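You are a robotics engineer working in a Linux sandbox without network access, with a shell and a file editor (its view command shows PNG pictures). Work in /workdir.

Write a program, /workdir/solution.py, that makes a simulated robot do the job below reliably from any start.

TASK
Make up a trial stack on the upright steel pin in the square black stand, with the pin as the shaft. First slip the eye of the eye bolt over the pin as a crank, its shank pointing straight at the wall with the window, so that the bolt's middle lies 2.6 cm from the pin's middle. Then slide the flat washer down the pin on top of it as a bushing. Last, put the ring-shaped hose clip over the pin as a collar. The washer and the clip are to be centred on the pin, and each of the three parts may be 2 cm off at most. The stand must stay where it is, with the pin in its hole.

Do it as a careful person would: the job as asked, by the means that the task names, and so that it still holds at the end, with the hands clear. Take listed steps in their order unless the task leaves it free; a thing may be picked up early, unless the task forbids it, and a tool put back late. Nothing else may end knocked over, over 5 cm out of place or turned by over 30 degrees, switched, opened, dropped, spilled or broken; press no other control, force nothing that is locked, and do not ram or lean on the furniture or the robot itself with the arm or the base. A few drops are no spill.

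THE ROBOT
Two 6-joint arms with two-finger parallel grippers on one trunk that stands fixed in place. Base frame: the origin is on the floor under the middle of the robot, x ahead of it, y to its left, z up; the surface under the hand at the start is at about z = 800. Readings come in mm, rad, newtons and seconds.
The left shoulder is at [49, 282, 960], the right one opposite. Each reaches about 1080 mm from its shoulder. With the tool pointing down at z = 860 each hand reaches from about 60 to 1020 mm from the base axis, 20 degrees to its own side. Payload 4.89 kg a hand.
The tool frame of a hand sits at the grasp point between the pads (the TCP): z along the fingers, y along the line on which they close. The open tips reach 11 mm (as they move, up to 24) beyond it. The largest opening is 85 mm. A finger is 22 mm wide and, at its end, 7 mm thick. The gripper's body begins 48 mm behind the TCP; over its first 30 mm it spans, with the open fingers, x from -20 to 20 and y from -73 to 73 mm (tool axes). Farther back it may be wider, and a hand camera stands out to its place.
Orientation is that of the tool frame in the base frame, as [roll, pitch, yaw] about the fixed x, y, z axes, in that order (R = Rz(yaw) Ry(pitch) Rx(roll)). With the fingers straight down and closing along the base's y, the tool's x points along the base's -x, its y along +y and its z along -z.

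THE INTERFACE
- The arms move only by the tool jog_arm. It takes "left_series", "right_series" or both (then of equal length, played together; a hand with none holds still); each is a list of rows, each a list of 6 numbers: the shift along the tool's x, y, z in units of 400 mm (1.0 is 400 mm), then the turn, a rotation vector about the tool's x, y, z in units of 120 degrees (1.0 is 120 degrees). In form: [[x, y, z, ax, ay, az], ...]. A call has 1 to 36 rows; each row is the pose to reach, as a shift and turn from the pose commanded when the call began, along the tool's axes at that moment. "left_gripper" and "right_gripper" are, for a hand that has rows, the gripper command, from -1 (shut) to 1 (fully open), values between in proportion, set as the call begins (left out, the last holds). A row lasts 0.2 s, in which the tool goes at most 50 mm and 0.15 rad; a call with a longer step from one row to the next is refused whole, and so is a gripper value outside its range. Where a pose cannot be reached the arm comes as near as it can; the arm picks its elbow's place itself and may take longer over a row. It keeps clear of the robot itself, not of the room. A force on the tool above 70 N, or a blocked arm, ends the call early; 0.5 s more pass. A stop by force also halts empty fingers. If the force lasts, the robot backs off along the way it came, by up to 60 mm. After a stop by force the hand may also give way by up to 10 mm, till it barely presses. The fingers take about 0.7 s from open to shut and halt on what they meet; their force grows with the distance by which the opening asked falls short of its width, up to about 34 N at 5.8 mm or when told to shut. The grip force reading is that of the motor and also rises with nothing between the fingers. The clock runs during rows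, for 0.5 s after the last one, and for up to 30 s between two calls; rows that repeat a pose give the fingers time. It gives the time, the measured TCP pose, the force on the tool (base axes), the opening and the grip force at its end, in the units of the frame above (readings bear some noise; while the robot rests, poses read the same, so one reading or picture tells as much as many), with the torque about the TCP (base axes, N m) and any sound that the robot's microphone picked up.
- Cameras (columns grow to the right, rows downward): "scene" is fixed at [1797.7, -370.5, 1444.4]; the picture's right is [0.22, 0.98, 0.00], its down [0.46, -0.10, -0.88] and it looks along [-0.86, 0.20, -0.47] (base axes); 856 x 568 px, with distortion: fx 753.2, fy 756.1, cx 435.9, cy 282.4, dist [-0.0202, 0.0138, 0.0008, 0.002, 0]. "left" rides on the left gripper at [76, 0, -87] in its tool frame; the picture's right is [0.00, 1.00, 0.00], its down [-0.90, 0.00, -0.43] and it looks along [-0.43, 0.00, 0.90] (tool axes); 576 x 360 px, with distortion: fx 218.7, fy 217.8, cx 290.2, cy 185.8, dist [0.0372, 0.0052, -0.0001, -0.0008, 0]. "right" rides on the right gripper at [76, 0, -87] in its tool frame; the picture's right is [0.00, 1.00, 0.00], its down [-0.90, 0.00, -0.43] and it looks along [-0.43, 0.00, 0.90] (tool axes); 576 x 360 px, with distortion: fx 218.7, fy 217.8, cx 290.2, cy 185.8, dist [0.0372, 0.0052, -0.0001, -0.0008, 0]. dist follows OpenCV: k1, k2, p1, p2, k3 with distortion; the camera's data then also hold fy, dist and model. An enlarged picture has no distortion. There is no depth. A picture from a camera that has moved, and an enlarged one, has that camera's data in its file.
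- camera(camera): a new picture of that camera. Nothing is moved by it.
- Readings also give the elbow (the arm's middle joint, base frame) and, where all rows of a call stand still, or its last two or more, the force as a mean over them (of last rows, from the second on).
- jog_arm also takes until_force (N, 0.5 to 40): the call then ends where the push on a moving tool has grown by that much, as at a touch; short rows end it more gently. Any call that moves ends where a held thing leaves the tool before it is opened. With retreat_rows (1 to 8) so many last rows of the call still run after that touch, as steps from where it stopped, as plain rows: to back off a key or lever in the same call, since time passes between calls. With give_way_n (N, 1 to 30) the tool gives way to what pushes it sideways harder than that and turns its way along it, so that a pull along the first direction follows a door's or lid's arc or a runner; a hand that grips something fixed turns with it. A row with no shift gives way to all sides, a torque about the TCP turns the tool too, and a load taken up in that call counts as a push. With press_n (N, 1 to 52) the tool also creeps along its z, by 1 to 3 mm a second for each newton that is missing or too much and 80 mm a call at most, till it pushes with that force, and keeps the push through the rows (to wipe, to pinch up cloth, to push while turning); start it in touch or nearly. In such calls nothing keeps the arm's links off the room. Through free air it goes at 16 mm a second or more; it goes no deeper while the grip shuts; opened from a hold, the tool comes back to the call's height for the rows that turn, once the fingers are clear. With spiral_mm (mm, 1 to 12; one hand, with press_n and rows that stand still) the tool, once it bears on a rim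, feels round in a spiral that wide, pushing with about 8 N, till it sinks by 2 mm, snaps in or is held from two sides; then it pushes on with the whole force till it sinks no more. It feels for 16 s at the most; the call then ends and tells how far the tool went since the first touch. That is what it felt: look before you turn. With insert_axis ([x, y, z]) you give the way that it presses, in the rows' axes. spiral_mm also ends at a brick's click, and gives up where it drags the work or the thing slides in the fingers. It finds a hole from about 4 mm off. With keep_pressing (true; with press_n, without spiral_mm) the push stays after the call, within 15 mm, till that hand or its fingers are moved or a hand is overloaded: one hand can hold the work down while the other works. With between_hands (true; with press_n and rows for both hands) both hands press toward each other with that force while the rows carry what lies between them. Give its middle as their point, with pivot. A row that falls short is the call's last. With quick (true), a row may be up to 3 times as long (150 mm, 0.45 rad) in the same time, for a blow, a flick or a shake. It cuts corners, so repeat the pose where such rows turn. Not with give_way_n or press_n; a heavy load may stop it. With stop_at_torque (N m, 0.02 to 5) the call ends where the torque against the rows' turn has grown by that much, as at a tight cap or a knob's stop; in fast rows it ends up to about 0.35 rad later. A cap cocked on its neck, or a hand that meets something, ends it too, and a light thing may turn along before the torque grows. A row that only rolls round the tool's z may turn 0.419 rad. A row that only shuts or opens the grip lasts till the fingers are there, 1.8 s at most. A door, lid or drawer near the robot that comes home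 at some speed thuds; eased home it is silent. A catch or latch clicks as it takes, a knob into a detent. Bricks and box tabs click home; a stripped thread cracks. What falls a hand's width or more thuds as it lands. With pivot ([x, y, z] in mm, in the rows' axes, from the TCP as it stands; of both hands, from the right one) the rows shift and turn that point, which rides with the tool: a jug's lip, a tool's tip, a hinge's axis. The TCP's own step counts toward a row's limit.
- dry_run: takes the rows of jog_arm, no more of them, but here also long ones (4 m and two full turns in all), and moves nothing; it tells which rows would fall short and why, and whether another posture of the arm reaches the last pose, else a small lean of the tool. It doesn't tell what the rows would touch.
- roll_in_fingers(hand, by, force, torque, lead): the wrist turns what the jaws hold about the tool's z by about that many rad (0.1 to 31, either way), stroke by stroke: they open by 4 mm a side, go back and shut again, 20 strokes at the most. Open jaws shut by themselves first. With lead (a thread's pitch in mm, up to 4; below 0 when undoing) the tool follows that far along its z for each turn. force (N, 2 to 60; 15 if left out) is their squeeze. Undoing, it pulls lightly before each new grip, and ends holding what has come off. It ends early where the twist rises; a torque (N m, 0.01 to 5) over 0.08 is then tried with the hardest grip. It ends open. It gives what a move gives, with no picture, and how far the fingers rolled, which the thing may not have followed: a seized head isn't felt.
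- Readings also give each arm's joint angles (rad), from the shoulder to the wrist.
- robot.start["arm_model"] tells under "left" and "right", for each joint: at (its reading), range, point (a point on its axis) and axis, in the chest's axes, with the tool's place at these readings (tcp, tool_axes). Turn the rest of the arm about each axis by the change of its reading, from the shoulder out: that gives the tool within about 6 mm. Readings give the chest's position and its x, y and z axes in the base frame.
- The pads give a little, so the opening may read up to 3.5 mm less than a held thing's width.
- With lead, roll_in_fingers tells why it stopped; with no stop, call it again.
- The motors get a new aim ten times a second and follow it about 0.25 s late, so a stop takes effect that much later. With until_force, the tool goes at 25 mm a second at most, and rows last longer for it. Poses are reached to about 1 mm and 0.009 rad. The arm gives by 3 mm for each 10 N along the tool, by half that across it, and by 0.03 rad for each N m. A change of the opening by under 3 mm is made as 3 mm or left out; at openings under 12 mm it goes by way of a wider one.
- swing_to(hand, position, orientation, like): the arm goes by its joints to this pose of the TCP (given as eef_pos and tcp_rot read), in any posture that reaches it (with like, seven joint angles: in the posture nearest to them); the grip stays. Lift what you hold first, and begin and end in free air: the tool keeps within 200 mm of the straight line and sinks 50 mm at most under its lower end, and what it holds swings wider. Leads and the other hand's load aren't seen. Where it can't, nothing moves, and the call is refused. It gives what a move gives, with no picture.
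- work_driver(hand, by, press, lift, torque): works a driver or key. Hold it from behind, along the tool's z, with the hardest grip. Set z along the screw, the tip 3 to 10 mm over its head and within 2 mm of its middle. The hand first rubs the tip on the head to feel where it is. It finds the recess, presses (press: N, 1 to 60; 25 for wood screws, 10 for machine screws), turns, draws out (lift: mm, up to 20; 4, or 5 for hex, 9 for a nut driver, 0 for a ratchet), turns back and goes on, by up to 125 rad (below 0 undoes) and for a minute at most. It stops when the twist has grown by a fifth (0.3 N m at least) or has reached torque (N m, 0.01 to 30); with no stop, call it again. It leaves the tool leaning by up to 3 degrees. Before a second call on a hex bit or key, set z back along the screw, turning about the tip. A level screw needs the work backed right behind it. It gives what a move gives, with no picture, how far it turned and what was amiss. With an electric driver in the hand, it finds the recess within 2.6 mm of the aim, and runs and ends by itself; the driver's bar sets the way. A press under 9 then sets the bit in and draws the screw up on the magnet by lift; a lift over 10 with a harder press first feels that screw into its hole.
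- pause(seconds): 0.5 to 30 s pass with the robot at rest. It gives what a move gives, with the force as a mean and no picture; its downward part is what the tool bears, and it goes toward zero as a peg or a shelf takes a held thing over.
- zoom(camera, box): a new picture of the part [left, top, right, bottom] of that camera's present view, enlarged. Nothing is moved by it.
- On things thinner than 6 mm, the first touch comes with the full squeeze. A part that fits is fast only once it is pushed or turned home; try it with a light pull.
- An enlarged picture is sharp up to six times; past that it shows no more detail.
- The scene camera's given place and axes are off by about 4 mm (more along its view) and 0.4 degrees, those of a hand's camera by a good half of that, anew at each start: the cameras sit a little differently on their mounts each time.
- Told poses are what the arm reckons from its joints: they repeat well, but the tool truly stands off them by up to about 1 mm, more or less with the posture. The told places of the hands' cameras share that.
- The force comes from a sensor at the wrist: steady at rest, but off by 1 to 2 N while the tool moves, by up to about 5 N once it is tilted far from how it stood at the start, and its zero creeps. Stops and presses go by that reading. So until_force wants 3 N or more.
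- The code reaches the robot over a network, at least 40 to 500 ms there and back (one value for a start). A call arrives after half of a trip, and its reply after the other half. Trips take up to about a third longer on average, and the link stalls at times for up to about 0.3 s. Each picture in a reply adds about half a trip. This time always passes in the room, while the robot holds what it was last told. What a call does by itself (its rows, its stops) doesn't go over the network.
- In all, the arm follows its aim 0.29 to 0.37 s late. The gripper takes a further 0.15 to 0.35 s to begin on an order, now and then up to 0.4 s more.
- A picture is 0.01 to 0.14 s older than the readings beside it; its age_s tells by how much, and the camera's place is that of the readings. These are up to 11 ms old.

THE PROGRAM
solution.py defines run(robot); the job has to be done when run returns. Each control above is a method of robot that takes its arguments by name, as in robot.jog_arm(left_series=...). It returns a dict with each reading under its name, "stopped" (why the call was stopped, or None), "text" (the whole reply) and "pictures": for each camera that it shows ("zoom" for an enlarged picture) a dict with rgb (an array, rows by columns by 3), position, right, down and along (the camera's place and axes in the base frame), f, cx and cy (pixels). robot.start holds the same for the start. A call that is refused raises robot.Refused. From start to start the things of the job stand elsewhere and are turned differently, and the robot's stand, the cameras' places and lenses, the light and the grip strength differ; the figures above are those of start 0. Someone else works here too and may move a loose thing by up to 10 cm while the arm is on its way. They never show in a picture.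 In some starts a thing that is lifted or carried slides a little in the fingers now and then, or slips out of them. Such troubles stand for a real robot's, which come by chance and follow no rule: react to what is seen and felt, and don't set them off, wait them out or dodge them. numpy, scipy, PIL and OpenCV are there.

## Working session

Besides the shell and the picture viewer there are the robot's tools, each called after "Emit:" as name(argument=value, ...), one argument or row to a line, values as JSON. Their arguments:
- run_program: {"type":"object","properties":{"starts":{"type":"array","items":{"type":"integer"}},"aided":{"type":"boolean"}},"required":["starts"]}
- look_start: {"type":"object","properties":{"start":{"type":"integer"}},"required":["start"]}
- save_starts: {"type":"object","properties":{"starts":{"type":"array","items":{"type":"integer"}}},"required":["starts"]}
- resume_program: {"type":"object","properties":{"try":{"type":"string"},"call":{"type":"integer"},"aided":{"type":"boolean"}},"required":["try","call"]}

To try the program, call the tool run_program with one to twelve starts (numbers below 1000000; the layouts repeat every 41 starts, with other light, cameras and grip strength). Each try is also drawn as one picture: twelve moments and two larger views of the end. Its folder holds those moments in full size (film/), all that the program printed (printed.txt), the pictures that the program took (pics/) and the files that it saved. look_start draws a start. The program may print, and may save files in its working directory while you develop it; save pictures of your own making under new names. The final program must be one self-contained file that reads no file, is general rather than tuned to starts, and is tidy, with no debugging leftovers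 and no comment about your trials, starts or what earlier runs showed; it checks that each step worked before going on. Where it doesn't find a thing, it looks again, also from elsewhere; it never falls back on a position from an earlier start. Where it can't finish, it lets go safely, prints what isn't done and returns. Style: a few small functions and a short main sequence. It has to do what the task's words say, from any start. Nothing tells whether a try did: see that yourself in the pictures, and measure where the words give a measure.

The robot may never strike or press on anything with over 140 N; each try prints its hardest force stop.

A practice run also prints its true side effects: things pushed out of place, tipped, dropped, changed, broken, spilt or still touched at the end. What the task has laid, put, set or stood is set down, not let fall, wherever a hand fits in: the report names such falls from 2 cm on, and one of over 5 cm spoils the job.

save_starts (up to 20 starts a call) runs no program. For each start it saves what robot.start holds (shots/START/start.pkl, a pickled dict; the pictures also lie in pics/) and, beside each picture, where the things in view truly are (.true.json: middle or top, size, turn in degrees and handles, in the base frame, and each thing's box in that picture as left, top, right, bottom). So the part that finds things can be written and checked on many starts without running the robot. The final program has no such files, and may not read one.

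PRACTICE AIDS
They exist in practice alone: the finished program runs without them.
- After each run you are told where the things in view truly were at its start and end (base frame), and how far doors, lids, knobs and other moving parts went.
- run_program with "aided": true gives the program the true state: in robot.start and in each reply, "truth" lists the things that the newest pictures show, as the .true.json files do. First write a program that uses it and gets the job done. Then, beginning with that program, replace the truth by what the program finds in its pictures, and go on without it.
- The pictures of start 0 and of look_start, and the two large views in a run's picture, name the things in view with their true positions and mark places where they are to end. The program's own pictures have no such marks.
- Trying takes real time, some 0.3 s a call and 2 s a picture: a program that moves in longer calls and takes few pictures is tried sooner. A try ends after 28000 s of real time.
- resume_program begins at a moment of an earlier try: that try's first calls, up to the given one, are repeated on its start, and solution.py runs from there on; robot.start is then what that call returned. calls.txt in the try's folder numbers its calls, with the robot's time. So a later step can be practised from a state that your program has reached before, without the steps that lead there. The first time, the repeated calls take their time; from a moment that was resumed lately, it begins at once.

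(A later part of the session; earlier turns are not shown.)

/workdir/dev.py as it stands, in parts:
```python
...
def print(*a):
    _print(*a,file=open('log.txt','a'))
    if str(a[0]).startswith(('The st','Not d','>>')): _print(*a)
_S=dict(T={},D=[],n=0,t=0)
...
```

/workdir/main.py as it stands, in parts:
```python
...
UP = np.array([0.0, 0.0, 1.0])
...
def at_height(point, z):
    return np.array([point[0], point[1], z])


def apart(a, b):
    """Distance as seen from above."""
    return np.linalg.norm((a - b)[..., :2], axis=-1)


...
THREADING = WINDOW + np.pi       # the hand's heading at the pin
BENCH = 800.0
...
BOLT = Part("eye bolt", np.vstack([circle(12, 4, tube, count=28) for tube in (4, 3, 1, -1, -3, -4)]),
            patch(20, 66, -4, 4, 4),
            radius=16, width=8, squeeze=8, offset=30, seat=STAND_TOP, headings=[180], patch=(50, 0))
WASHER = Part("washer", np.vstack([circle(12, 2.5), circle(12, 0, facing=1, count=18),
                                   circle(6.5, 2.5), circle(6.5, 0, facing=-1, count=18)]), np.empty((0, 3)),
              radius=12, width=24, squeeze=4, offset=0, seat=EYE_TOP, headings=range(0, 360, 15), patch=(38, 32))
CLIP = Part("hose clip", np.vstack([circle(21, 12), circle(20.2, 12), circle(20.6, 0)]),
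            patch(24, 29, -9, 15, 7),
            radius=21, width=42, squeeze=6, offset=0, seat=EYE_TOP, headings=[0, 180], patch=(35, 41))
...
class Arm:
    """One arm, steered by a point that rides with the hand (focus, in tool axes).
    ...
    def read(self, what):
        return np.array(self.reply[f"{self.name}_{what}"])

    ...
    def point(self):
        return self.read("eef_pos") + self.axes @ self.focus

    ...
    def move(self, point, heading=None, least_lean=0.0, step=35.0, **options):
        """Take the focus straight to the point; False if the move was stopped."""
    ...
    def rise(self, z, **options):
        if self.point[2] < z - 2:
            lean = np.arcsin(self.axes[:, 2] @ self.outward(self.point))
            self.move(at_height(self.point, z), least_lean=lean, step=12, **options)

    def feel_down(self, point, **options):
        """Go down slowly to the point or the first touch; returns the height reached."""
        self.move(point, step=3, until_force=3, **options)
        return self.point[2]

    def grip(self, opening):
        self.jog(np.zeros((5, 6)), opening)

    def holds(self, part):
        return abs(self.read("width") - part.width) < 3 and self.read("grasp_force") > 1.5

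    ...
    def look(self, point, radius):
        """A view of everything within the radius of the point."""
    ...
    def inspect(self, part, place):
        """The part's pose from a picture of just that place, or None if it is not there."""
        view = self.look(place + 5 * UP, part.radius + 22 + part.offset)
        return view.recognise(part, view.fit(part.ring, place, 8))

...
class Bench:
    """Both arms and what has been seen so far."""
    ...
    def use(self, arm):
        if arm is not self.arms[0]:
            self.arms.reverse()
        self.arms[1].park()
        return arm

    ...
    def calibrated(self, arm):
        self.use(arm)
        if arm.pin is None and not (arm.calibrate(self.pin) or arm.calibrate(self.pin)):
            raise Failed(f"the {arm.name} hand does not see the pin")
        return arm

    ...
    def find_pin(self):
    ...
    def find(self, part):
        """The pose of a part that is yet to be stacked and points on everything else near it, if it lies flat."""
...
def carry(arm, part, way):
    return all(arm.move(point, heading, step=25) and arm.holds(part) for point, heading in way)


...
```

Emit:
run_program(
  starts=[44,46,56,59,60],
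  aided=true,
)

```text
start 44: the program ran to its end; ended at 792 s after 497 calls; force stops 0; side effects: none; picture: runs/017_start44/film.png
truly, at the start (base frame, mm): eye bolt middle [798.0, -224.0, 804.0], turned -90.0 degrees; white bench top [845.0, -200.0, 800.0], turned -90.0 degrees; washer middle [615.0, -60.0, 801.0], turned 63.0 degrees; hose clip middle [894.0, 182.0, 806.0], turned -53.0 degrees; dowel pin middle [763.0, 26.0, 829.0], turned -135.0 degrees; pin stand middle [763.0, -11.0, 809.0], turned -135.0 degrees
truly, at the end (base frame, mm): eye bolt middle [763.0, -2.0, 822.0], turned -91.0 degrees; white bench top [845.0, -200.0, 800.0], turned -90.0 degrees; washer middle [762.0, 25.0, 827.0], turned -166.0 degrees; hose clip middle [764.0, 19.0, 827.0], turned -167.0 degrees
truly, parts that move: pendant reverse key slides from 0 (shut) to 2 (open) mm: -0 at the start, -0 to -0 on the way, -0 at the end; pendant power key slides from 0 (shut) to 2 (open) mm: -0 at the start, -0 to -0 on the way, -0 at the end; pendant stop key slides from 0 (shut) to 2 (open) mm: -0 at the start, -0 to -0 on the way, -0 at the end; copier power key slides from 0 (shut) to 2 (open) mm: -0 at the start, -0 to -0 on the way, -0 at the end; copier copy key slides from 0 (shut) to 2 (open) mm: -0 at the start, -0 to -0 on the way, -0 at the end; copier check key slides from 0 (shut) to 2 (open) mm: -0 at the start, -0 to -0 on the way, -0 at the end; copier erase key slides from 0 (shut) to 2 (open) mm: -0 at the start, -0 to -0 on the way, -0 at the end; bench scale tare button slides from 0 (shut) to 2 (open) mm: -0 at the start, -0 to -0 on the way, -0 at the end
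>> drop eye bolt -11 T[805, -74, 804] y-114 t0
>> drop eye bolt -10 T[800, -77, 804] y-115 t0
>> drop washer 2 T[712, -60, 801] y-165 t180
>> drop washer 3 T[687, 32, 801] y-150 t0
>> drop hose clip 5 T[804, -48, 816] y-19 t42
>> drop hose clip 0 T[811, -38, 817] y-16 t49
The stack is made up.

start 46: the program ran to its end; ended at 1170 s after 691 calls; force stops 0; side effects: none; picture: runs/017_start46/film.png
truly, at the start (base frame, mm): eye bolt middle [1037.0, -82.0, 804.0], turned -90.0 degrees; white bench top [895.0, -200.0, 800.0], turned -90.0 degrees; washer middle [640.0, -52.0, 801.0], turned -51.0 degrees; hose clip middle [981.0, 46.0, 806.0], turned -55.0 degrees; dowel pin middle [813.0, 26.0, 829.0], turned -135.0 degrees; pin stand middle [813.0, -11.0, 809.0], turned -135.0 degrees
truly, at the end (base frame, mm): eye bolt middle [809.0, -5.0, 822.0], turned -97.0 degrees; white bench top [895.0, -200.0, 800.0], turned -90.0 degrees; washer middle [812.0, 21.0, 827.0], turned 83.0 degrees; hose clip middle [838.0, -54.0, 821.0], turned 5.0 degrees
truly, parts that move: bench scale tare button slides from 0 (shut) to 2 (open) mm: -0 at the start, -0 to -0 on the way, -0 at the end
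>> drop eye bolt -3 T[869, -65, 804] y-113 t0
>> drop eye bolt -7 T[852, -80, 804] y-116 t0
>> drop washer 6 T[753, 21, 801] y-166 t180
>> drop washer 5 T[760, -50, 801] y121 t0
>> drop hose clip 0 T[870, -24, 816] y4 t43
>> drop hose clip 0 T[838, -54, 821] y5 t42
Not done: hose clip (the hose clip is not to be seen).

start 56: the program ran to its end; ended at 390 s after 241 calls; force stops 0; side effects: washer on the floor; washer was dropped, not set down; picture: runs/017_start56/film.png
truly, at the start (base frame, mm): eye bolt middle [902.0, -291.0, 804.0], turned -90.0 degrees; white bench top [895.0, -250.0, 800.0], turned -90.0 degrees; washer middle [720.0, -167.0, 801.0], turned -163.0 degrees; hose clip middle [947.0, 15.0, 806.0], turned -92.0 degrees; pin stand middle [813.0, -61.0, 809.0], turned -135.0 degrees; dowel pin middle [813.0, -24.0, 829.0], turned -135.0 degrees
truly, at the end (base frame, mm): eye bolt middle [813.0, -52.0, 822.0], turned -90.0 degrees; white bench top [895.0, -250.0, 800.0], turned -90.0 degrees; washer middle [408.0, -22.0, 1.0], turned -102.0 degrees; hose clip middle [947.0, 15.0, 806.0], turned -92.0 degrees
truly, parts that move: bench scale tare button slides from 0 (shut) to 2 (open) mm: -0 at the start, -0 to -0 on the way, -0 at the end
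>> drop eye bolt -1 T[861, -124, 804] y-106 t0
>> drop eye bolt -1 T[854, -128, 804] y-110 t0
>> drop washer 4 T[741, -88, 801] y74 t180
Not done: washer, hose clip (the washer is not to be seen).

start 59: the program ran to its end; ended at 741 s after 461 calls; force stops 0; side effects: none; picture: runs/017_start59/film.png
truly, at the start (base frame, mm): eye bolt middle [843.0, -155.0, 804.0], turned -90.0 degrees; white bench top [895.0, -200.0, 800.0], turned -90.0 degrees; washer middle [706.0, 2.0, 801.0], turned 5.0 degrees; hose clip middle [986.0, 43.0, 806.0], turned -169.0 degrees; pin stand middle [813.0, -11.0, 809.0], turned -135.0 degrees; dowel pin middle [813.0, 26.0, 829.0], turned -135.0 degrees
truly, at the end (base frame, mm): eye bolt middle [802.0, -4.0, 822.0], turned -96.0 degrees; white bench top [895.0, -200.0, 800.0], turned -90.0 degrees; washer middle [805.0, 22.0, 827.0], turned 169.0 degrees; hose clip middle [803.0, 26.0, 828.0], turned -180.0 degrees
truly, parts that move: bench scale tare button slides from 0 (shut) to 2 (open) mm: -0 at the start, -0 to -0 on the way, -0 at the end
>> drop eye bolt -8 T[860, -68, 804] y-113 t0
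>> drop eye bolt -6 T[864, -60, 804] y-116 t0
>> drop washer 5 T[746, -51, 801] y-73 t180
>> drop washer 3 T[740, -38, 801] y-64 t0
>> drop hose clip 4 T[866, -44, 806] y158 t0
>> drop hose clip 6 T[845, -68, 814] y176 t22
The stack is made up.

start 60: the program ran to its end; ended at 566 s after 387 calls; force stops 0; side effects: none; picture: runs/017_start60/film.png
truly, at the start (base frame, mm): eye bolt middle [1044.0, -96.0, 804.0], turned -90.0 degrees; white bench top [895.0, -200.0, 800.0], turned -90.0 degrees; washer middle [696.0, -57.0, 801.0], turned -98.0 degrees; hose clip middle [954.0, 157.0, 806.0], turned -66.0 degrees; dowel pin middle [813.0, 26.0, 829.0], turned -135.0 degrees; pin stand middle [813.0, -11.0, 809.0], turned -135.0 degrees
truly, at the end (base frame, mm): eye bolt middle [815.0, -5.0, 822.0], turned -90.0 degrees; white bench top [895.0, -200.0, 800.0], turned -90.0 degrees; washer middle [783.0, -12.0, 819.0], turned -104.0 degrees; hose clip middle [954.0, 157.0, 806.0], turned -66.0 degrees
>> drop eye bolt -10 T[864, -70, 804] y-117 t0
>> drop eye bolt -3 T[878, -53, 804] y-114 t0
>> drop washer 6 T[764, -60, 801] y18 t180
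>> drop washer 5 T[745, -45, 801] y-120 t0
Not done: washer, hose clip (the washer could not be put on the pin).
```

```bash
cd /workdir && f(){ echo == $1; sed -E 's/ +/ /g; s/\[ /[/g; s/stopped in //; s/the held thing left the tool.*/LOST/' runs/017_start$1/log.txt | grep -vE "is_seated|calibrate|aim True|thread False" | cut -c1-125 | tail -n "$2"; }; f 46 22; f 56 11; f 60 34
```

```text
== 46
549 find hose clip none 0.75 -0.01 0.14 0.27 0.08 0.06 T[870, -24, 816] y4 t43
553 fit_propped [869.8 -16.2 813.5] 0.65 f285 t40 T[870, -24, 816] y4 t43
556 lay_flat Trueright[878.2 -47.6 819.8] w0.0 g31.6T[815, 26, 829] y-136 t0 T[884, -40, 806] y-3 t0
561 find hose clip [884.3 -36.8 800. ] 264 0.67 T[884, -40, 806] y-3 t0
561 plan_slide right [832.3 -153.8] 24 T[884, -40, 806] y-3 t0
570 slide_clear right[853.4 -141.7 798.7] w48.4 g0.0 0.75 T[843, -152, 806] y18 t0
574 find hose clip [841.9 -149.3 800. ] 283 0.64 T[843, -152, 806] y18 t0
580 pick_up True right [842.7 -145.8 798.1] w41.7 g23.3 0.55 T[844, -152, 806] y18 t0
594 find hose clip [837.9 -117.2 800. ] 334 0.70 0.60 T[842, -118, 806] y63 t0
600 pick_up True right [836.9 -114.9 798.2] w42.1 g23.5 0.48 T[843, -117, 806] y61 t0
 !STOP 601 row 2 (right hand): LOST
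614 find hose clip [825.3 -130.3 800. ] 24 0.70 0.60 T[830, -128, 806] y115 t0
621 pick_up True right [824.7 -129.2 798.2] w42.1 g23.0 0.48 T[829, -127, 806] y114 t0
>> drop hose clip 0 T[838, -54, 821] y5 t42
672 find hose clip none 0.70 0.11 T[838, -54, 821] y5 t42
676 fit_propped [833. -46.7 816.1] 0.47 f330 t50 T[838, -54, 821] y5 t42
681 fit_propped [794.9 -60.6 820.7] 0.06 f255 t80 T[838, -54, 821] y5 t42
686 fit_propped [829.4 31.5 821. ] 0.03 f30 t90 T[838, -54, 821] y5 t42
688 fit_propped [767.7 -6. 807.2] 0.02 f150 t20 T[838, -54, 821] y5 t42
688 lay_flat Falseleft[749.3 48.6 869.1] w84.6 g0.0T[812, 21, 829] y-142 t0 T[838, -54, 821] y5 t42
Not done: hose clip (the hose clip is not to be seen).
cpu 110
== 56
167 find washer [742. -88.4 800. ] 0 0.78 0.74 T[741, -88, 801] y74 t180
174 pick_up True right [742.7 -89.6 800.3] w23.1 g13.3 0.63 T[742, -90, 801] y75 t180
 !STOP 176 row 17 (right hand): LOST
227 find washer none 0.12 0.13 0.10 0.05 0.09 0.13 T[408, -22, 1] y-102 t180
230 fit_propped [808.9 -120.9 811.8] 0.04 f210 t80 T[408, -22, 1] y-102 t180
232 fit_propped [748.6 -66.6 811.8] 0.03 f180 t80 T[408, -22, 1] y-102 t180
235 fit_propped [820.1 -120. 811.8] 0.03 f330 t80 T[408, -22, 1] y-102 t180
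238 fit_propped [822.6 -7.5 811.8] 0.03 f30 t80 T[408, -22, 1] y-102 t180
238 lay_flat Falseright[878. 1.1 868.9] w85.2 g0.0T[813, -24, 829] y-135 t0 T[408, -22, 1] y-102 t180
Not done: washer, hose clip (the washer is not to be seen).
cpu 55
== 60
158 pick_up True right [696.8 -55.7 800.5] w23.8 g10.2 0.64 T[697, -57, 801] y-100 t0
 !STOP 159 row 2 (right hand): LOST
172 find washer [697.6 -55.5 800. ] 0 0.73 0.78 T[696, -57, 801] y-101 t0
178 pick_up True right [697.9 -55.6 800.4] w23.0 g10.4 0.64 T[698, -57, 801] y-102 t0
>> drop washer 6 T[764, -60, 801] y18 t180
201 find washer [765.5 -58.6 800. ] 0 0.73 0.68 T[764, -60, 801] y18 t180
207 pick_up True right [765.6 -58.7 800.8] w24.1 g9.5 0.63 T[764, -60, 801] y18 t179
 !STOP 208 row 2 (right hand): LOST
221 find washer [770.6 -63. 800. ] 0 0.74 0.68 T[769, -65, 801] y18 t180
221 plan_slide right [666.6 -128. ] 10 T[769, -65, 801] y18 t180
230 slide_clear right[675.6 -121.2 812.3] w30.2 g0.0 0.60 T[769, -65, 801] y18 t180
237 find washer [770.3 -63. 800. ] 0 0.70 0.71 T[769, -65, 801] y18 t180
243 pick_up True right [770.5 -63.3 800.4] w23.8 g10.2 0.66 T[770, -65, 801] y18 t180
>> drop washer 5 T[745, -45, 801] y-120 t0
266 find washer [746.7 -43.6 800. ] 0 0.72 0.75 T[745, -45, 801] y-120 t0
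273 pick_up True right [747. -44. 800.3] w24.1 g11.2 0.66 T[745, -45, 801] y-120 t0
 !STOP 275 row 6 (right hand): LOST
288 find washer [748.3 -31.8 800. ] 0 0.72 0.80 T[747, -33, 801] y-151 t0
288 plan_slide left [670.3 -5.8] 8 T[747, -33, 801] y-151 t0
303 slide_clear left[753.6 -37.4 817.8] w21.2 g0.1 0.68 T[747, -33, 801] y-151 t0
307 find washer [747.7 -32. 800. ] 0 0.67 T[747, -33, 801] y-151 t0
307 plan_slide left [669.7 -6. ] 8 T[747, -33, 801] y-151 t0
313 slide_clear left[753.4 -38.4 817.3] w21.2 g0.1 0.66 T[747, -33, 801] y-151 t0
317 find washer [747.5 -32. 800. ] 0 0.67 T[747, -33, 801] y-151 t0
324 pick_up True left [747.2 -31.8 800.1] w24.1 g10.3 0.78 T[747, -32, 801] y-151 t1
 !STOP 325 row 2 (left hand): LOST
339 find washer [747.9 -31.8 800. ] 0 0.76 0.65 T[747, -33, 801] y-151 t0
346 pick_up True left [747.7 -32.5 800. ] w23.0 g9.5 0.82 T[747, -33, 801] y-151 t0
 !STOP 352 row 1 (left hand): LOST
366 find washer [782.8 -9.8 818. ] 0 0.80 0.91 T[782, -11, 819] y-104 t0
373 pick_up True left [782.1 -10. 818.4] w24.1 g9.9 0.82 T[782, -10, 819] y-104 t1
 !STOP 374 row 1 (left hand): LOST
Not done: washer, hose clip (the washer could not be put on the pin).
cpu 45
```

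```bash
cd /workdir && cat > exp1.py <<'E'

# ======== dev: how secure are different grips?
def _run(robot):
    bench=Bench(robot);bench.find_pin();bench.waiting=[WASHER,CLIP,BOLT];part=WASHER
    pose,_=bench.find(part);arm=bench.calibrated(bench.arms[0]);home=at_height(bench.pin+[-130,-110,0],BENCH);c=pose.centre
    for k in range(48):
        deeper,squeeze=[(0,4),(1.5,4),(1.5,24),(1.5,2)][k%4]
        arm.focus=Arm.TIP;h=THREADING
        arm.rise(880);arm.move(at_height(c,880),h,opening=54);arm.move(c+28*UP,h)
        close=arm.inspect(part,c)
        if not close:
            bench.last_seen[part.name]=c;pose,_=bench.find(part)
            if not pose: break
            c=pose.centre;bench.use(arm);continue
        c=close.centre
        arm.move(c+12*UP,h,step=4,opening=35);f0=arm.read('wrist_force')[2]
        z=arm.feel_down(c-8*UP,heading=h);f1=arm.read('wrist_force')[2]
        if deeper: arm.move(arm.point-deeper*UP)
        arm.grip(24-squeeze);f2=arm.read('wrist_force')[2];z2=arm.point[2];w=arm.read('width');g=arm.read('grasp_force')
        way=[at_height(c,834),at_height(home+[0,70,0],834),at_height(home,834),at_height(home,840),at_height(home,812)];lost=-1 if not arm.holds(part) else None
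        for i,p in enumerate(way):
            if lost is None and not carry(arm,part,[(p,h+(i==1)*0.8)]): lost=i
        p=arm.point
        if lost is None: arm.feel_down(home-5*UP);c=home
        else:
            c=at_height(p,BENCH);arm.grip(60);arm.rise(900);arm.look(c,100)
            t=_S['T']['washer'];c=at_height(t['centre'],BENCH)
        print('EXP',k,deeper,squeeze,'z%.1f F%.1f z%.1f F%.1f w%.1f g%.1f'%(z,f1-f0,z2,f2-f0,w,g),'ok' if lost is None else 'LOST %d d%d t%d'%(lost,apart(c,p),t['tilt']))
        arm.grip(36)
E
cat main.py dev.py exp1.py > solution.py
```

```text
(no output)
```

Emit:
run_program(
  starts=[60,10,0,59],
  aided=true,
)

```text
start 60: the program ran to its end; ended at 1114 s after 707 calls; force stops 0; side effects: none; picture: runs/018_start60/film.png
truly, at the start (base frame, mm): eye bolt middle [1044.0, -96.0, 804.0], turned -90.0 degrees; white bench top [895.0, -200.0, 800.0], turned -90.0 degrees; washer middle [696.0, -57.0, 801.0], turned -98.0 degrees; hose clip middle [954.0, 157.0, 806.0], turned -66.0 degrees; dowel pin middle [813.0, 26.0, 829.0], turned -135.0 degrees; pin stand middle [813.0, -11.0, 809.0], turned -135.0 degrees
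truly, at the end (base frame, mm):

start 10: the program ran to its end; ended at 1191 s after 703 calls; force stops 0; side effects: none; picture: runs/018_start10/film.png
truly, at the start (base frame, mm): eye bolt middle [928.0, -146.0, 804.0], turned -90.0 degrees; white bench top [895.0, -200.0, 800.0], turned -90.0 degrees; washer middle [634.0, -34.0, 801.0], turned -88.0 degrees; hose clip middle [850.0, 106.0, 806.0], turned -23.0 degrees; dowel pin middle [813.0, 26.0, 829.0], turned -135.0 degrees; pin stand middle [813.0, -11.0, 809.0], turned -135.0 degrees; usb stick middle [1045.0, -305.0, 804.0], turned -87.0 degrees
truly, at the end (base frame, mm): eye bolt middle [929.0, -146.0, 804.0], turned -90.0 degrees; white bench top [895.0, -200.0, 800.0], turned -90.0 degrees; washer middle [683.0, -85.0, 801.0], turned -76.0 degrees; hose clip middle [850.0, 106.0, 806.0], turned -23.0 degrees; pin stand middle [813.0, -11.0, 809.0], turned -135.0 degrees; dowel pin middle [813.0, 26.0, 829.0], turned -135.0 degrees; usb stick middle [1045.0, -305.0, 804.0], turned -87.0 degrees
truly, parts that move: bench scale tare button slides from 0 (shut) to 2 (open) mm: -0 at the start, -0 to -0 on the way, -0 at the end

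start 0: the program ran to its end; ended at 1125 s after 690 calls; force stops 0; side effects: none; picture: runs/018_start0/film.png
truly, at the start (base frame, mm): eye bolt middle [1055.0, -153.0, 804.0], turned -90.0 degrees; white bench top [945.0, -250.0, 800.0], turned -90.0 degrees; washer middle [702.0, -206.0, 801.0], turned 73.0 degrees; hose clip middle [1007.0, 34.0, 806.0], turned -89.0 degrees; dowel pin middle [863.0, -24.0, 829.0], turned -135.0 degrees
truly, at the end (base frame, mm): eye bolt middle [1063.0, -154.0, 804.0], turned -95.0 degrees; white bench top [945.0, -250.0, 800.0], turned -90.0 degrees; washer middle [735.0, -134.0, 801.0], turned 66.0 degrees; hose clip middle [1007.0, 34.0, 806.0], turned -89.0 degrees; pin stand middle [863.0, -61.0, 809.0], turned -135.0 degrees; dowel pin middle [863.0, -24.0, 829.0], turned -135.0 degrees; usb stick middle [1090.0, -250.0, 804.0], turned -94.0 degrees; usb stick middle [1095.0, -355.0, 804.0], turned -87.0 degrees; usb stick middle [1145.0, -255.0, 804.0], turned -85.0 degrees

start 59: the program ran to its end; ended at 1108 s after 682 calls; force stops 1, the hardest at 70 N; side effects: none; picture: runs/018_start59/film.png
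truly, at the start (base frame, mm): eye bolt middle [843.0, -155.0, 804.0], turned -90.0 degrees; white bench top [895.0, -200.0, 800.0], turned -90.0 degrees; washer middle [706.0, 2.0, 801.0], turned 5.0 degrees; hose clip middle [986.0, 43.0, 806.0], turned -169.0 degrees; pin stand middle [813.0, -11.0, 809.0], turned -135.0 degrees; dowel pin middle [813.0, 26.0, 829.0], turned -135.0 degrees
truly, at the end (base frame, mm):
```

```bash
cd /workdir && for s in 60 10 0 59; do echo == $s $(grep -c EXP runs/018_start$s/log.txt); grep EXP runs/018_start$s/log.txt | awk 'NR<=4 || /LOST/' | cut -c5-; done
```

```text
== 60 48
0 0 4 z799.7 F1.2 z800.5 F2.8 w23.8 g10.5 LOST 4 d1 t0
1 1.5 4 z799.5 F0.3 z800.4 F4.9 w23.0 g10.6 ok
2 1.5 24 z799.6 F0.6 z800.5 F5.6 w23.0 g37.7 ok
3 1.5 2 z799.6 F0.3 z800.3 F5.0 w23.0 g3.8 LOST 0 d3 t0
4 0 4 z799.6 F0.9 z800.5 F2.4 w23.0 g9.7 LOST 1 d28 t0
5 1.5 4 z799.5 F0.7 z800.4 F4.9 w24.1 g14.0 LOST 1 d7 t0
6 1.5 24 z799.6 F0.6 z800.7 F5.6 w24.1 g37.5 LOST 0 d1 t0
13 1.5 4 z799.6 F-0.7 z800.4 F6.3 w23.8 g11.4 LOST 4 d1 t0
23 1.5 2 z799.5 F0.1 z800.5 F6.2 w23.0 g2.7 LOST 0 d3 t0
25 1.5 4 z799.7 F1.3 z800.4 F5.7 w23.0 g10.1 LOST 0 d4 t0
27 1.5 2 z799.8 F0.4 z800.5 F4.9 w23.0 g3.1 LOST 2 d25 t0
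28 0 4 z799.5 F-0.2 z802.8 F5.8 w21.2 g4.1 LOST 0 d2 t0
29 1.5 4 z799.7 F0.7 z800.4 F6.3 w23.8 g10.6 LOST 2 d3 t0
30 1.5 24 z799.6 F0.5 z800.5 F4.6 w23.0 g37.4 LOST 4 d15 t0
32 0 4 z799.8 F0.6 z800.6 F2.7 w24.1 g11.2 LOST 2 d22 t0
36 0 4 z799.6 F0.6 z800.2 F1.5 w23.0 g10.6 LOST 1 d21 t0
38 1.5 24 z799.6 F1.6 z800.7 F8.6 w23.8 g37.6 LOST 1 d31 t180
42 1.5 24 z799.5 F1.4 z800.4 F5.6 w23.0 g38.1 LOST 1 d23 t180
46 1.5 24 z799.4 F0.3 z800.5 F6.7 w23.0 g37.6 LOST 4 d13 t180
== 10 48
0 0 4 z798.4 F0.7 z798.8 F0.9 w32.0 g33.1 LOST -1 d307 t0
1 1.5 4 z798.1 F1.7 z799.1 F7.4 w24.0 g15.8 LOST 1 d14 t0
2 1.5 24 z798.1 F0.4 z799.2 F7.3 w24.0 g32.5 ok
3 1.5 2 z798.2 F0.6 z799.1 F5.0 w24.0 g7.0 ok
5 1.5 4 z798.3 F0.9 z799.3 F3.9 w23.6 g15.9 LOST 0 d0 t0
6 1.5 24 z798.1 F0.7 z799.2 F7.2 w23.2 g33.0 LOST 2 d22 t0
9 1.5 4 z798.1 F0.7 z799.1 F5.2 w24.0 g16.2 LOST 4 d7 t0
14 1.5 24 z798.3 F0.4 z798.9 F6.4 w23.2 g32.7 LOST 2 d18 t0
17 1.5 4 z798.3 F-0.1 z799.0 F6.5 w23.2 g13.8 LOST 0 d0 t0
22 1.5 24 z798.3 F1.0 z799.0 F6.0 w23.2 g31.7 LOST 2 d1 t0
23 1.5 2 z798.3 F0.7 z799.1 F4.4 w23.2 g2.1 LOST 1 d26 t0
27 1.5 2 z798.2 F0.8 z799.3 F7.3 w24.0 g6.8 LOST 1 d19 t0
28 0 4 z798.2 F0.3 z799.0 F1.9 w23.2 g14.9 LOST 1 d4 t0
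32 0 4 z798.3 F1.3 z799.1 F2.7 w23.2 g12.2 LOST 1 d37 t0
35 1.5 2 z798.3 F1.2 z799.1 F7.5 w23.2 g6.6 LOST 2 d17 t0
36 0 4 z798.5 F1.3 z799.1 F3.0 w24.0 g15.4 LOST 2 d12 t0
38 1.5 24 z798.2 F1.4 z799.4 F7.4 w23.2 g33.2 LOST 0 d16 t0
39 1.5 2 z798.3 F1.0 z799.3 F5.7 w23.2 g3.3 LOST 1 d14 t0
40 0 4 z798.2 F1.4 z799.1 F2.9 w23.2 g12.8 LOST 1 d13 t0
== 0 47
0 0 4 z809.8 F-2.0 z809.3 F-2.3 w19.1 g0.1 LOST -1 d364 t0
1 1.5 4 z798.7 F0.4 z799.7 F5.0 w23.1 g17.9 LOST 4 d0 t0
2 1.5 24 z798.7 F0.3 z800.0 F6.9 w24.0 g34.0 ok
3 1.5 2 z798.7 F1.1 z799.7 F6.8 w24.0 g9.3 ok
4 0 4 z798.8 F1.0 z800.1 F3.2 w24.0 g15.0 LOST 0 d11 t0
10 1.5 24 z799.0 F1.0 z799.9 F4.8 w23.1 g34.1 LOST 2 d24 t0
13 1.5 4 z798.8 F0.1 z800.0 F5.0 w23.5 g15.3 LOST 0 d1 t0
16 0 4 z798.8 F0.9 z799.8 F2.2 w23.1 g16.7 LOST 1 d15 t0
20 0 4 z798.7 F0.3 z799.7 F2.3 w23.1 g13.3 LOST 1 d6 t0
24 0 4 z798.6 F0.6 z800.1 F3.0 w24.0 g15.0 LOST 1 d23 t0
25 1.5 4 z798.9 F1.1 z799.7 F4.9 w23.1 g16.2 LOST 4 d0 t0
27 1.5 2 z798.8 F0.7 z799.7 F6.5 w23.1 g4.3 LOST 2 d32 t0
30 1.5 24 z798.9 F0.8 z800.0 F5.5 w23.5 g33.7 LOST 4 d1 t0
31 1.5 2 z798.8 F0.6 z799.7 F7.0 w23.5 g7.8 LOST 1 d26 t0
32 0 4 z798.7 F0.8 z799.7 F2.3 w23.1 g16.2 LOST 2 d21 t0
34 1.5 24 z799.0 F0.6 z799.9 F5.0 w23.1 g33.7 LOST 1 d12 t0
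38 1.5 24 z798.9 F1.0 z800.1 F5.7 w23.5 g33.8 LOST 1 d34 t180
42 1.5 24 z799.1 F0.8 z799.7 F4.5 w23.1 g33.3 LOST 1 d5 t180
44 0 4 z798.9 F0.1 z802.3 F0.4 w18.7 g0.0 LOST -1 d2 t180
45 1.5 4 z798.9 F0.9 z799.7 F4.6 w24.0 g16.6 LOST 1 d22 t180
46 1.5 24 z798.8 F0.2 z800.1 F6.5 w23.5 g33.4 LOST 2 d14 t0
== 59 48
0 0 4 z798.3 F0.6 z798.7 F1.1 w32.0 g43.4 LOST -1 d190 t0
1 1.5 4 z798.1 F0.4 z799.3 F4.8 w24.0 g15.7 ok
2 1.5 24 z798.3 F1.0 z799.6 F7.4 w24.0 g43.0 ok
3 1.5 2 z798.5 F0.9 z799.3 F5.2 w23.6 g4.6 ok
4 0 4 z798.4 F0.1 z799.3 F2.1 w23.6 g14.5 LOST 2 d2 t0
5 1.5 4 z798.3 F0.7 z799.0 F5.0 w23.2 g12.6 LOST 0 d1 t0
6 1.5 24 z798.2 F1.0 z799.2 F6.5 w23.2 g42.5 LOST 1 d24 t0
8 0 4 z798.3 F0.3 z799.4 F2.7 w23.6 g12.7 LOST 2 d20 t0
10 1.5 24 z798.6 F0.8 z799.6 F6.0 w23.2 g42.7 LOST 0 d23 t0
11 1.5 2 z798.3 F0.8 z799.3 F5.6 w23.2 g6.0 LOST 1 d25 t0
14 1.5 24 z798.4 F0.0 z799.2 F5.6 w23.2 g42.9 LOST 1 d4 t0
16 0 4 z798.5 F0.7 z799.3 F2.9 w23.2 g12.8 LOST 0 d2 t0
18 1.5 24 z798.6 F0.5 z799.4 F4.6 w23.2 g42.0 LOST 2 d20 t0
20 0 4 z798.5 F0.6 z799.4 F2.5 w23.2 g12.4 LOST 0 d4 t0
21 1.5 4 z798.1 F0.2 z799.1 F5.1 w23.2 g12.7 LOST 1 d1 t0
26 1.5 24 z798.5 F1.0 z799.3 F6.4 w24.0 g42.7 LOST 1 d15 t0
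29 1.5 4 z798.4 F0.7 z799.2 F6.2 w23.2 g13.0 LOST 1 d21 t180
30 1.5 24 z798.2 F0.6 z799.5 F6.9 w24.0 g42.6 LOST 2 d21 t180
31 1.5 2 z798.3 F1.3 z799.2 F5.5 w23.2 g4.1 LOST 1 d8 t180
33 1.5 4 z798.4 F0.8 z799.3 F5.1 w23.6 g16.3 LOST 2 d19 t180
35 1.5 2 z798.5 F0.4 z799.1 F6.7 w23.6 g3.9 LOST 2 d9 t180
38 1.5 24 z798.5 F0.9 z799.7 F5.6 w23.2 g43.1 LOST 0 d6 t180
40 0 4 z798.5 F0.8 z799.3 F2.5 w23.2 g12.7 LOST 0 d1 t180
41 1.5 4 z798.3 F1.1 z799.1 F5.2 w23.2 g16.0 LOST 1 d23 t180
44 0 4 z798.2 F0.4 z799.2 F2.5 w23.6 g15.9 LOST 1 d23 t180
46 1.5 24 z798.4 F-0.5 z799.3 F5.7 w24.0 g42.6 LOST 2 d20 t180
```

```bash
cd /workdir && grep -v "left the tool" runs/018_start59/log.txt | grep -B3 -A3 "STOP" | cut -c1-170; sed -n '/^def plan_grip/,$p' main.py
```

```text
EXP 7 1.5 2 z798.1 F0.4 z799.2 F4.7 w24.0 g7.3 ok
EXP 8 0 4 z798.3 F0.3 z799.4 F2.7 w23.6 g12.7 LOST 2 d20 t0
EXP 9 1.5 4 z798.3 F1.3 z799.3 F5.4 w23.6 g17.1 ok
   !STOP 165 stopped in row 2 (right hand): the force on the tool passed its limit at 70 N (the reading
EXP 10 1.5 24 z798.6 F0.8 z799.6 F6.0 w23.2 g42.7 LOST 0 d23 t0
EXP 11 1.5 2 z798.3 F0.8 z799.3 F5.6 w23.2 g6.0 LOST 1 d25 t0
EXP 12 0 4 z798.5 F1.0 z799.2 F2.9 w23.6 g14.5 ok
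def plan_grip(bench, part, pose, clutter):
    """The arm and heading for an upright grip with room for the fingers, or None."""
    depth = 11 if pose.centre[2] > BENCH else 20
    finger = patch(-11, 11, 0, depth) + [-part.offset, part.width / 2, 0]
    fingers = np.vstack([finger, finger * [1, -1, 1]])
    plans = []
    for arm in bench.arms:
        for heading in pose.angle + deg(part.headings):
            room = clearance(clutter, pose.centre + turned(fingers, heading))
            lean = arm.lean_for(pose.centre - part.offset * towards(heading))
            roll = arm.roll_for(pose.centre, heading)
            if room > 2 and lean < deg(3.2) and deg(15) < roll < deg(345):
                tilt, turn = lean + arm.lean_for(bench.pin), abs(roll - arm.roll_for(bench.pin, THREADING))
                plans.append((30 * tilt + turn / 3 + (arm.pin is None) / 2 - min(room, 12) / 2, arm, heading))
    return min(plans, key=lambda plan: plan[0])[1:] if plans else None


def slide_goal(bench, arm, part, pose, clutter, beyond):
    """A free place within upright reach to which the arm can draw the part, and how poor a choice that is."""
    def cost(goal):
        way = np.linspace(pose.centre, goal, 20)[2:]
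        way = np.vstack([way, way + beyond * outward])
        too_far = max(0, apart(goal, arm.base) + part.offset - arm.UPRIGHT_REACH) + max(0, bench.pin[0] - 150 - goal[0])
        room = 20 * min(clearance(clutter, way), part.radius + 18) + 3 * min(clearance(clutter, goal[None]), 65)
        return apart(goal, pose.centre) + 4 * too_far - room
    goals, outward = disc(pose.centre, 260, 13), arm.outward(pose.centre)
    length, pull = apart(goals, pose.centre), (pose.centre - goals) @ outward
    goal = min(goals[(length > 25) & ((beyond < 0) | (pull > 0.85 * length))], key=cost)
    return goal, cost(goal)


def plan_slide(bench, part, pose, clutter):
    """The arm, the goal, and how far beyond the ring's middle the fingers pull: astride behind it, else inside it."""
    plans = []
    for arm in bench.arms:
        outward, spare = arm.outward(pose.centre), arm.FULL_REACH - apart(pose.centre, arm.base)
        x, y, _ = turned(footprint(part, pose) - pose.centre, -bearing(outward)).T
        behind = x[abs(y) > 0.75 * part.radius].max() + part.ring[:, 2].max() + 1
        beyond = behind if part is not BOLT and behind < spare else min(-1.5, spare)
        hook = pose.centre + beyond * outward
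        wrist_hits_pin = arm.lean_for(hook + 8 * UP) > deg(41) and apart(hook - 290 * outward, bench.pin) < 65
        if beyond > -part.radius and not wrist_hits_pin:
            goal, cost = slide_goal(bench, arm, part, pose, clutter, beyond)
            plans.append((cost + 200 * (beyond < 0) + 200 * (spare < 0), arm, goal, beyond))
    if not plans:
        raise Failed(f"the {part.name} is out of reach")
    return min(plans, key=lambda plan: plan[0])[1:]


def slide_clear(bench, part, pose, clutter):
    """Draw the part over the bench with the fingertips to where it can be gripped."""
    arm, goal, beyond = plan_slide(bench, part, pose, clutter)
    bench.calibrated(arm).focus = Arm.HEEL
    outward, lean = arm.outward(pose.centre), deg(30)
    above = pose.centre + min(beyond, 0) * outward + 28 * UP
    arm.move(above - 30 * outward + 65 * UP, arm.heading_for(above), lean, opening=2 * part.radius + 25)
    arm.move(above, least_lean=lean)
    close = arm.look(pose.centre, part.radius + 20).fit(part.ring, pose.centre, 8)
    if close.score < GOOD_FIT:
        return
    hook, end = close.place + beyond * outward, goal + beyond * arm.outward(goal)
    arm.grip(1.75 * part.radius if beyond > 0 else 0)
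    arm.move(hook + 20 * UP, arm.heading_for(hook), lean)
    z = arm.feel_down(hook - 4 * UP, least_lean=lean) - 0.5
    if z < hook[2] + 14:
        arm.move(at_height(hook, z), least_lean=lean)
        arm.move(at_height(end, z), arm.heading_for(end), lean, step=8)
        if beyond > 0:
            arm.grip(part.width + 6)
        bench.last_seen[part.name] = goal


def nudge_clear(bench, part, pose):
    """With shut fingertips on or in its ring, shift a part that has fallen on the stand to the free patch."""
    arm = bench.calibrated(bench.nearest(pose.centre))
    arm.focus = Arm.TIP
    arm.move(at_height(pose.centre, PIN_TOP + 10), THREADING, opening=70)
    ring, score = arm.look(pose.centre, part.radius + 20).fit(part.ring, pose.centre, 2)
    if score < FAINT_FIT:
        return
    lift, play = (3, 9) if part is CLIP else (-0.6, 0)      # the stand itself is never rubbed
    goal = arm.pin + bench.free_patch(part, ring)
    arm.grip(0)
    z = arm.feel_down(ring - 4 * UP) + lift
    if z < STAND_TOP + 12:
        arm.move(at_height(ring, z))
        arm.move(at_height(goal + play * towards(bearing(goal - ring)), z), step=4)


def lay_flat(bench, part, near):
    """Look along the stand's sides for the part propped up there, and brush it off; False if it is not there."""
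    foot = at_height(bench.stand.centre, BENCH)
    for side in sorted(bench.stand.angle + deg([0, 90, 180, 270]), key=lambda side: towards(side) @ (foot - near)):
        wall = foot + STAND_HALF * towards(side)
        arm = bench.calibrated(bench.nearest(wall))
        arm.focus = Arm.TIP
        arm.move(at_height(wall + 45 * towards(side), PIN_TOP + 15), side, opening=85)
        places = wall + turned(patch(-6, 32, -56, 56, step=1.15), side)
        fit, facing, tilt = arm.look(wall + 15 * towards(side), 80).fit_propped(part, places, side)
        if fit.score > GOOD_FIT:
            behind = at_height(fit.place - (part.radius * np.cos(tilt) + 19) * towards(facing), STAND_TOP + 2)
            arm.move(at_height(behind, PIN_TOP + 10), side, opening=0)
            if arm.feel_down(behind) < behind[2] + 1:
                arm.move(behind + (2 * part.radius + 25) * towards(facing), side, step=4)
                bench.last_seen[part.name] = arm.point
                return True
            arm.rise(PIN_TOP + 15)
    return False


def pick_up(arm, part, pose, heading):
    """Look once more from close by, then grip the part; False if it is not in the hand."""
    arm.focus = Arm.TIP + [part.offset, 0, 0]
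    arm.move(at_height(pose.centre, PIN_TOP + 25), heading, opening=part.width + 30)
    arm.move(pose.centre + 28 * UP, heading)
    close = arm.inspect(part, pose.centre)
    if not close or abs(wrapped(close.angle - pose.angle)) > deg(20):
        return False
    heading += wrapped(close.angle - pose.angle)
    arm.move(close.centre + 18 * UP, heading, step=3, opening=part.width + 11)
    if arm.feel_down(close.centre - 8 * UP, heading=heading) > close.centre[2] + 2:
        return False
    if close.centre[2] > BENCH and part is not WASHER:      # keep the fingertips from rubbing the stand
        arm.move(arm.point + 2.5 * UP)
    arm.grip(part.width - part.squeeze)
    if not arm.holds(part):
        arm.grip(part.width + 11)
        return False
    return True


def way_to_stand(bench, arm, part):
    """Points and headings that take the gripped part low round the pin, to just over the free patch."""
    start, heading = arm.point, bearing(arm.axes[:, 0])
    middle, end = bearing(bench.stand.centre - arm.pin), arm.pin + bench.free_patch(part, start)
    first, last = (wrapped(bearing(point - arm.pin) - middle) for point in (start, end))
    z, sides = STAND_TOP + 16, np.linspace(first, last, int(abs(first - last) / deg(80)) + 1, endpoint=False)
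    if apart(start, end) + part.offset * abs(wrapped(heading - THREADING)) < 20:
        sides = []
    elif apart(start, arm.pin) < 45 + 1.5 * part.offset:
        z, sides = PIN_TOP + 10, []
    points = [arm.pin + 85 * towards(middle + side) for side in sides] + [end]
    return [(at_height(start, z), heading)] + [(at_height(point, z), THREADING) for point in points]


def carry(arm, part, way):
    return all(arm.move(point, heading, step=25) and arm.holds(part) for point, heading in way)


def aim(arm, part, gripped):
    """Measure the pin's top and the held ring side by side; the ring becomes the focus. False if it sits badly."""
    if not arm.sees_pin():
        return False
    pads = arm.read("eef_pos") + arm.axes @ Arm.TIP
    ring, centre = tilted(part.ring, arm.axes @ gripped.T), pads + part.offset * arm.axes[:, 0]
    fit = arm.look(centre, part.radius + 12).fit_swivelled(ring, centre, pads, arm.axes[:, 1])
    if fit.score > GOOD_FIT:
        arm.focus = arm.in_tool(fit.place)
    return fit.score > GOOD_FIT or part is CLIP      # the clip is wide enough to go on unmeasured


def thread(arm, part, gripped):
    """Bring the held part over the pin and down to its seat; True once it is there."""
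    beside = at_height(arm.point, PIN_TOP + (5 if part is WASHER else 11))
    for nudge in (0, 0, 0.8, -0.8):
        if not aim(arm, part, gripped):
            break
        over = arm.pin + nudge * towards(THREADING)
        way = [(point, THREADING) for point in (beside, at_height(over, beside[2]), over + 3 * UP)]
        if not carry(arm, part, way):
            break
        if arm.feel_down(at_height(over, part.seat - 2), heading=THREADING) < part.seat + 10:
            return True
        if not carry(arm, part, way[1::-1]):
            break
    return False


def is_seated(arm, part, back):
    """Look down the pin: does the part lie around it, and the bolt's shank point at the window?"""
    arm.focus = Arm.TIP
    arm.move(arm.pin + 25 * UP - back * towards(THREADING), THREADING, opening=85)
    if not arm.sees_pin():
        return False
    seat = at_height(arm.pin, part.seat)
    view = arm.look(seat, part.radius + 18 + part.offset)
    fit = view.fit_swivelled(part.ring, seat, seat, arm.axes[:, 1])
    pose = view.recognise(part, fit)
    if pose and part is BOLT:
        return fit.score > CLEAR_FIT and abs(wrapped(pose.angle - WINDOW)) < deg(12)
    if pose and part is WASHER:      # it covers the gap in the bolt's eye, which is darker than the stand
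        return (view.brightness(pose.centre + circle(7.7, 2)[:, :3]) < np.percentile(view.grey, 20)).mean() < 0.25
    return bool(pose)


def put_on_pin(bench, arm, part):
    """Thread the gripped part, or else lay it down; True if it is then seen on the pin."""
    gripped, way = arm.axes, way_to_stand(bench, arm, part)
    balked = not (carry(arm, part, way) and thread(arm, part, gripped)) and arm.holds(part)
    if balked:
        arm.feel_down(at_height(arm.point, BENCH - 5))
    bench.last_seen[part.name] = arm.point
    arm.let_go()
    if not balked and (is_seated(arm, part, 70) or is_seated(arm, part, 85)):
        return True
    bench.check_pin(arm)
    return False


def stack(bench, part):
    misses = 0
    for _ in range(12):
        near = bench.last_seen.get(part.name, bench.pin)
        pose, clutter = bench.find(part)
        may_lean = not pose or (part is not BOLT and -5 < bench.off_stand(pose.centre) < part.radius - 3)
        if may_lean and lay_flat(bench, part, near):
            continue
        if not pose:
            raise Failed(f"the {part.name} is not to be seen")
        plan = misses < 2 and plan_grip(bench, part, pose, clutter)
        if not plan:
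            misses = 0
            if pose.centre[2] > BENCH:
                nudge_clear(bench, part, pose)
            else:
                slide_clear(bench, part, pose, clutter)
        elif not pick_up(bench.calibrated(plan[0]), part, pose, plan[1]):
            misses += 1
        elif put_on_pin(bench, plan[0], part):
            return
    raise Failed(f"the {part.name} could not be put on the pin")


def run(robot):
    bench = Bench(robot)
    try:
        bench.find_pin()
        while bench.waiting:
            stack(bench, bench.waiting[0])
            bench.waiting.pop(0)
        print("The stack is made up.")
    except (Failed, robot.Refused) as trouble:
        print(f"Not done: {', '.join(part.name for part in bench.waiting)} ({trouble}).")
        if bench.arms[0].holds(bench.waiting[0]):
            bench.arms[0].feel_down(at_height(bench.arms[0].point, BENCH))
            bench.arms[0].let_go()
    bench.arms[0].park()
```

```bash
cd /workdir && sed -n 152,170p runs/018_start59/calls.txt | tr '\n' ';'; grep -n -B2 -A3 "STOP 165" runs/018_start59/log.txt | cut -c1-100; python3 - <<'E'
import pickle,numpy as np
np.set_printoptions(precision=1,suppress=True)
for d in pickle.load(open('runs/018_start59/data.pkl','rb')):
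    if 140<=d['n']<=180: print(d['n'],d['who'],d['tcp'],d['axes'][:,0],d['T']['washer']['centre'])
E
grep -l "passed its limit" runs/*/log.txt
```

```text
152 252.9 s jog_arm;153 253.8 s jog_arm;154 255.0 s jog_arm;155 257.0 s jog_arm;156 259.2 s jog_arm;157 261.4 s jog_arm;158 262.9 s jog_arm;159 264.1 s jog_arm;160 264.3 s zoom;161 266.2 s jog_arm;162 268.3 s jog_arm;163 269.2 s jog_arm;164 271.6 s jog_arm;165 272.7 s jog_arm;166 275.2 s jog_arm;167 277.8 s jog_arm;168 278.0 s zoom;169 280.3 s jog_arm;170 281.9 s jog_arm;15-EXP 8 0 4 z798.3 F0.3 z799.4 F2.7 w23.6 g12.7 LOST 2 d20 t0
16-EXP 9 1.5 4 z798.3 F1.3 z799.3 F5.4 w23.6 g17.1 ok
17:   !STOP 165 stopped in row 2 (right hand): the force on the tool passed its limit at 70 N (the r
18-EXP 10 1.5 24 z798.6 F0.8 z799.6 F6.0 w23.2 g42.7 LOST 0 d23 t0
19-   !STOP 178 stopped in row 4 (right hand): the held thing left the tool; the commanded pose is n
20-EXP 11 1.5 2 z798.3 F0.8 z799.3 F5.6 w23.2 g6.0 LOST 1 d25 t0
141 _run [683.3 -52.6 924.2] [-0.3  0.9  0. ] [684.0, -32.0, 801.0]
145 inspect [683.8 -32.7 852.1] [ 0.  1. -0.] [684.0, -32.0, 801.0]
160 inspect [683.1 -83.  852.1] [-0.  1. -0.] [684.0, -84.0, 801.0]
168 _run [684.  -82.2 924.1] [-0.  1.  0.] [661.0, -85.0, 801.0]
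172 inspect [660.5 -84.7 851.4] [-0.  1.  0.] [661.0, -85.0, 801.0]
runs/018_start59/log.txt
```

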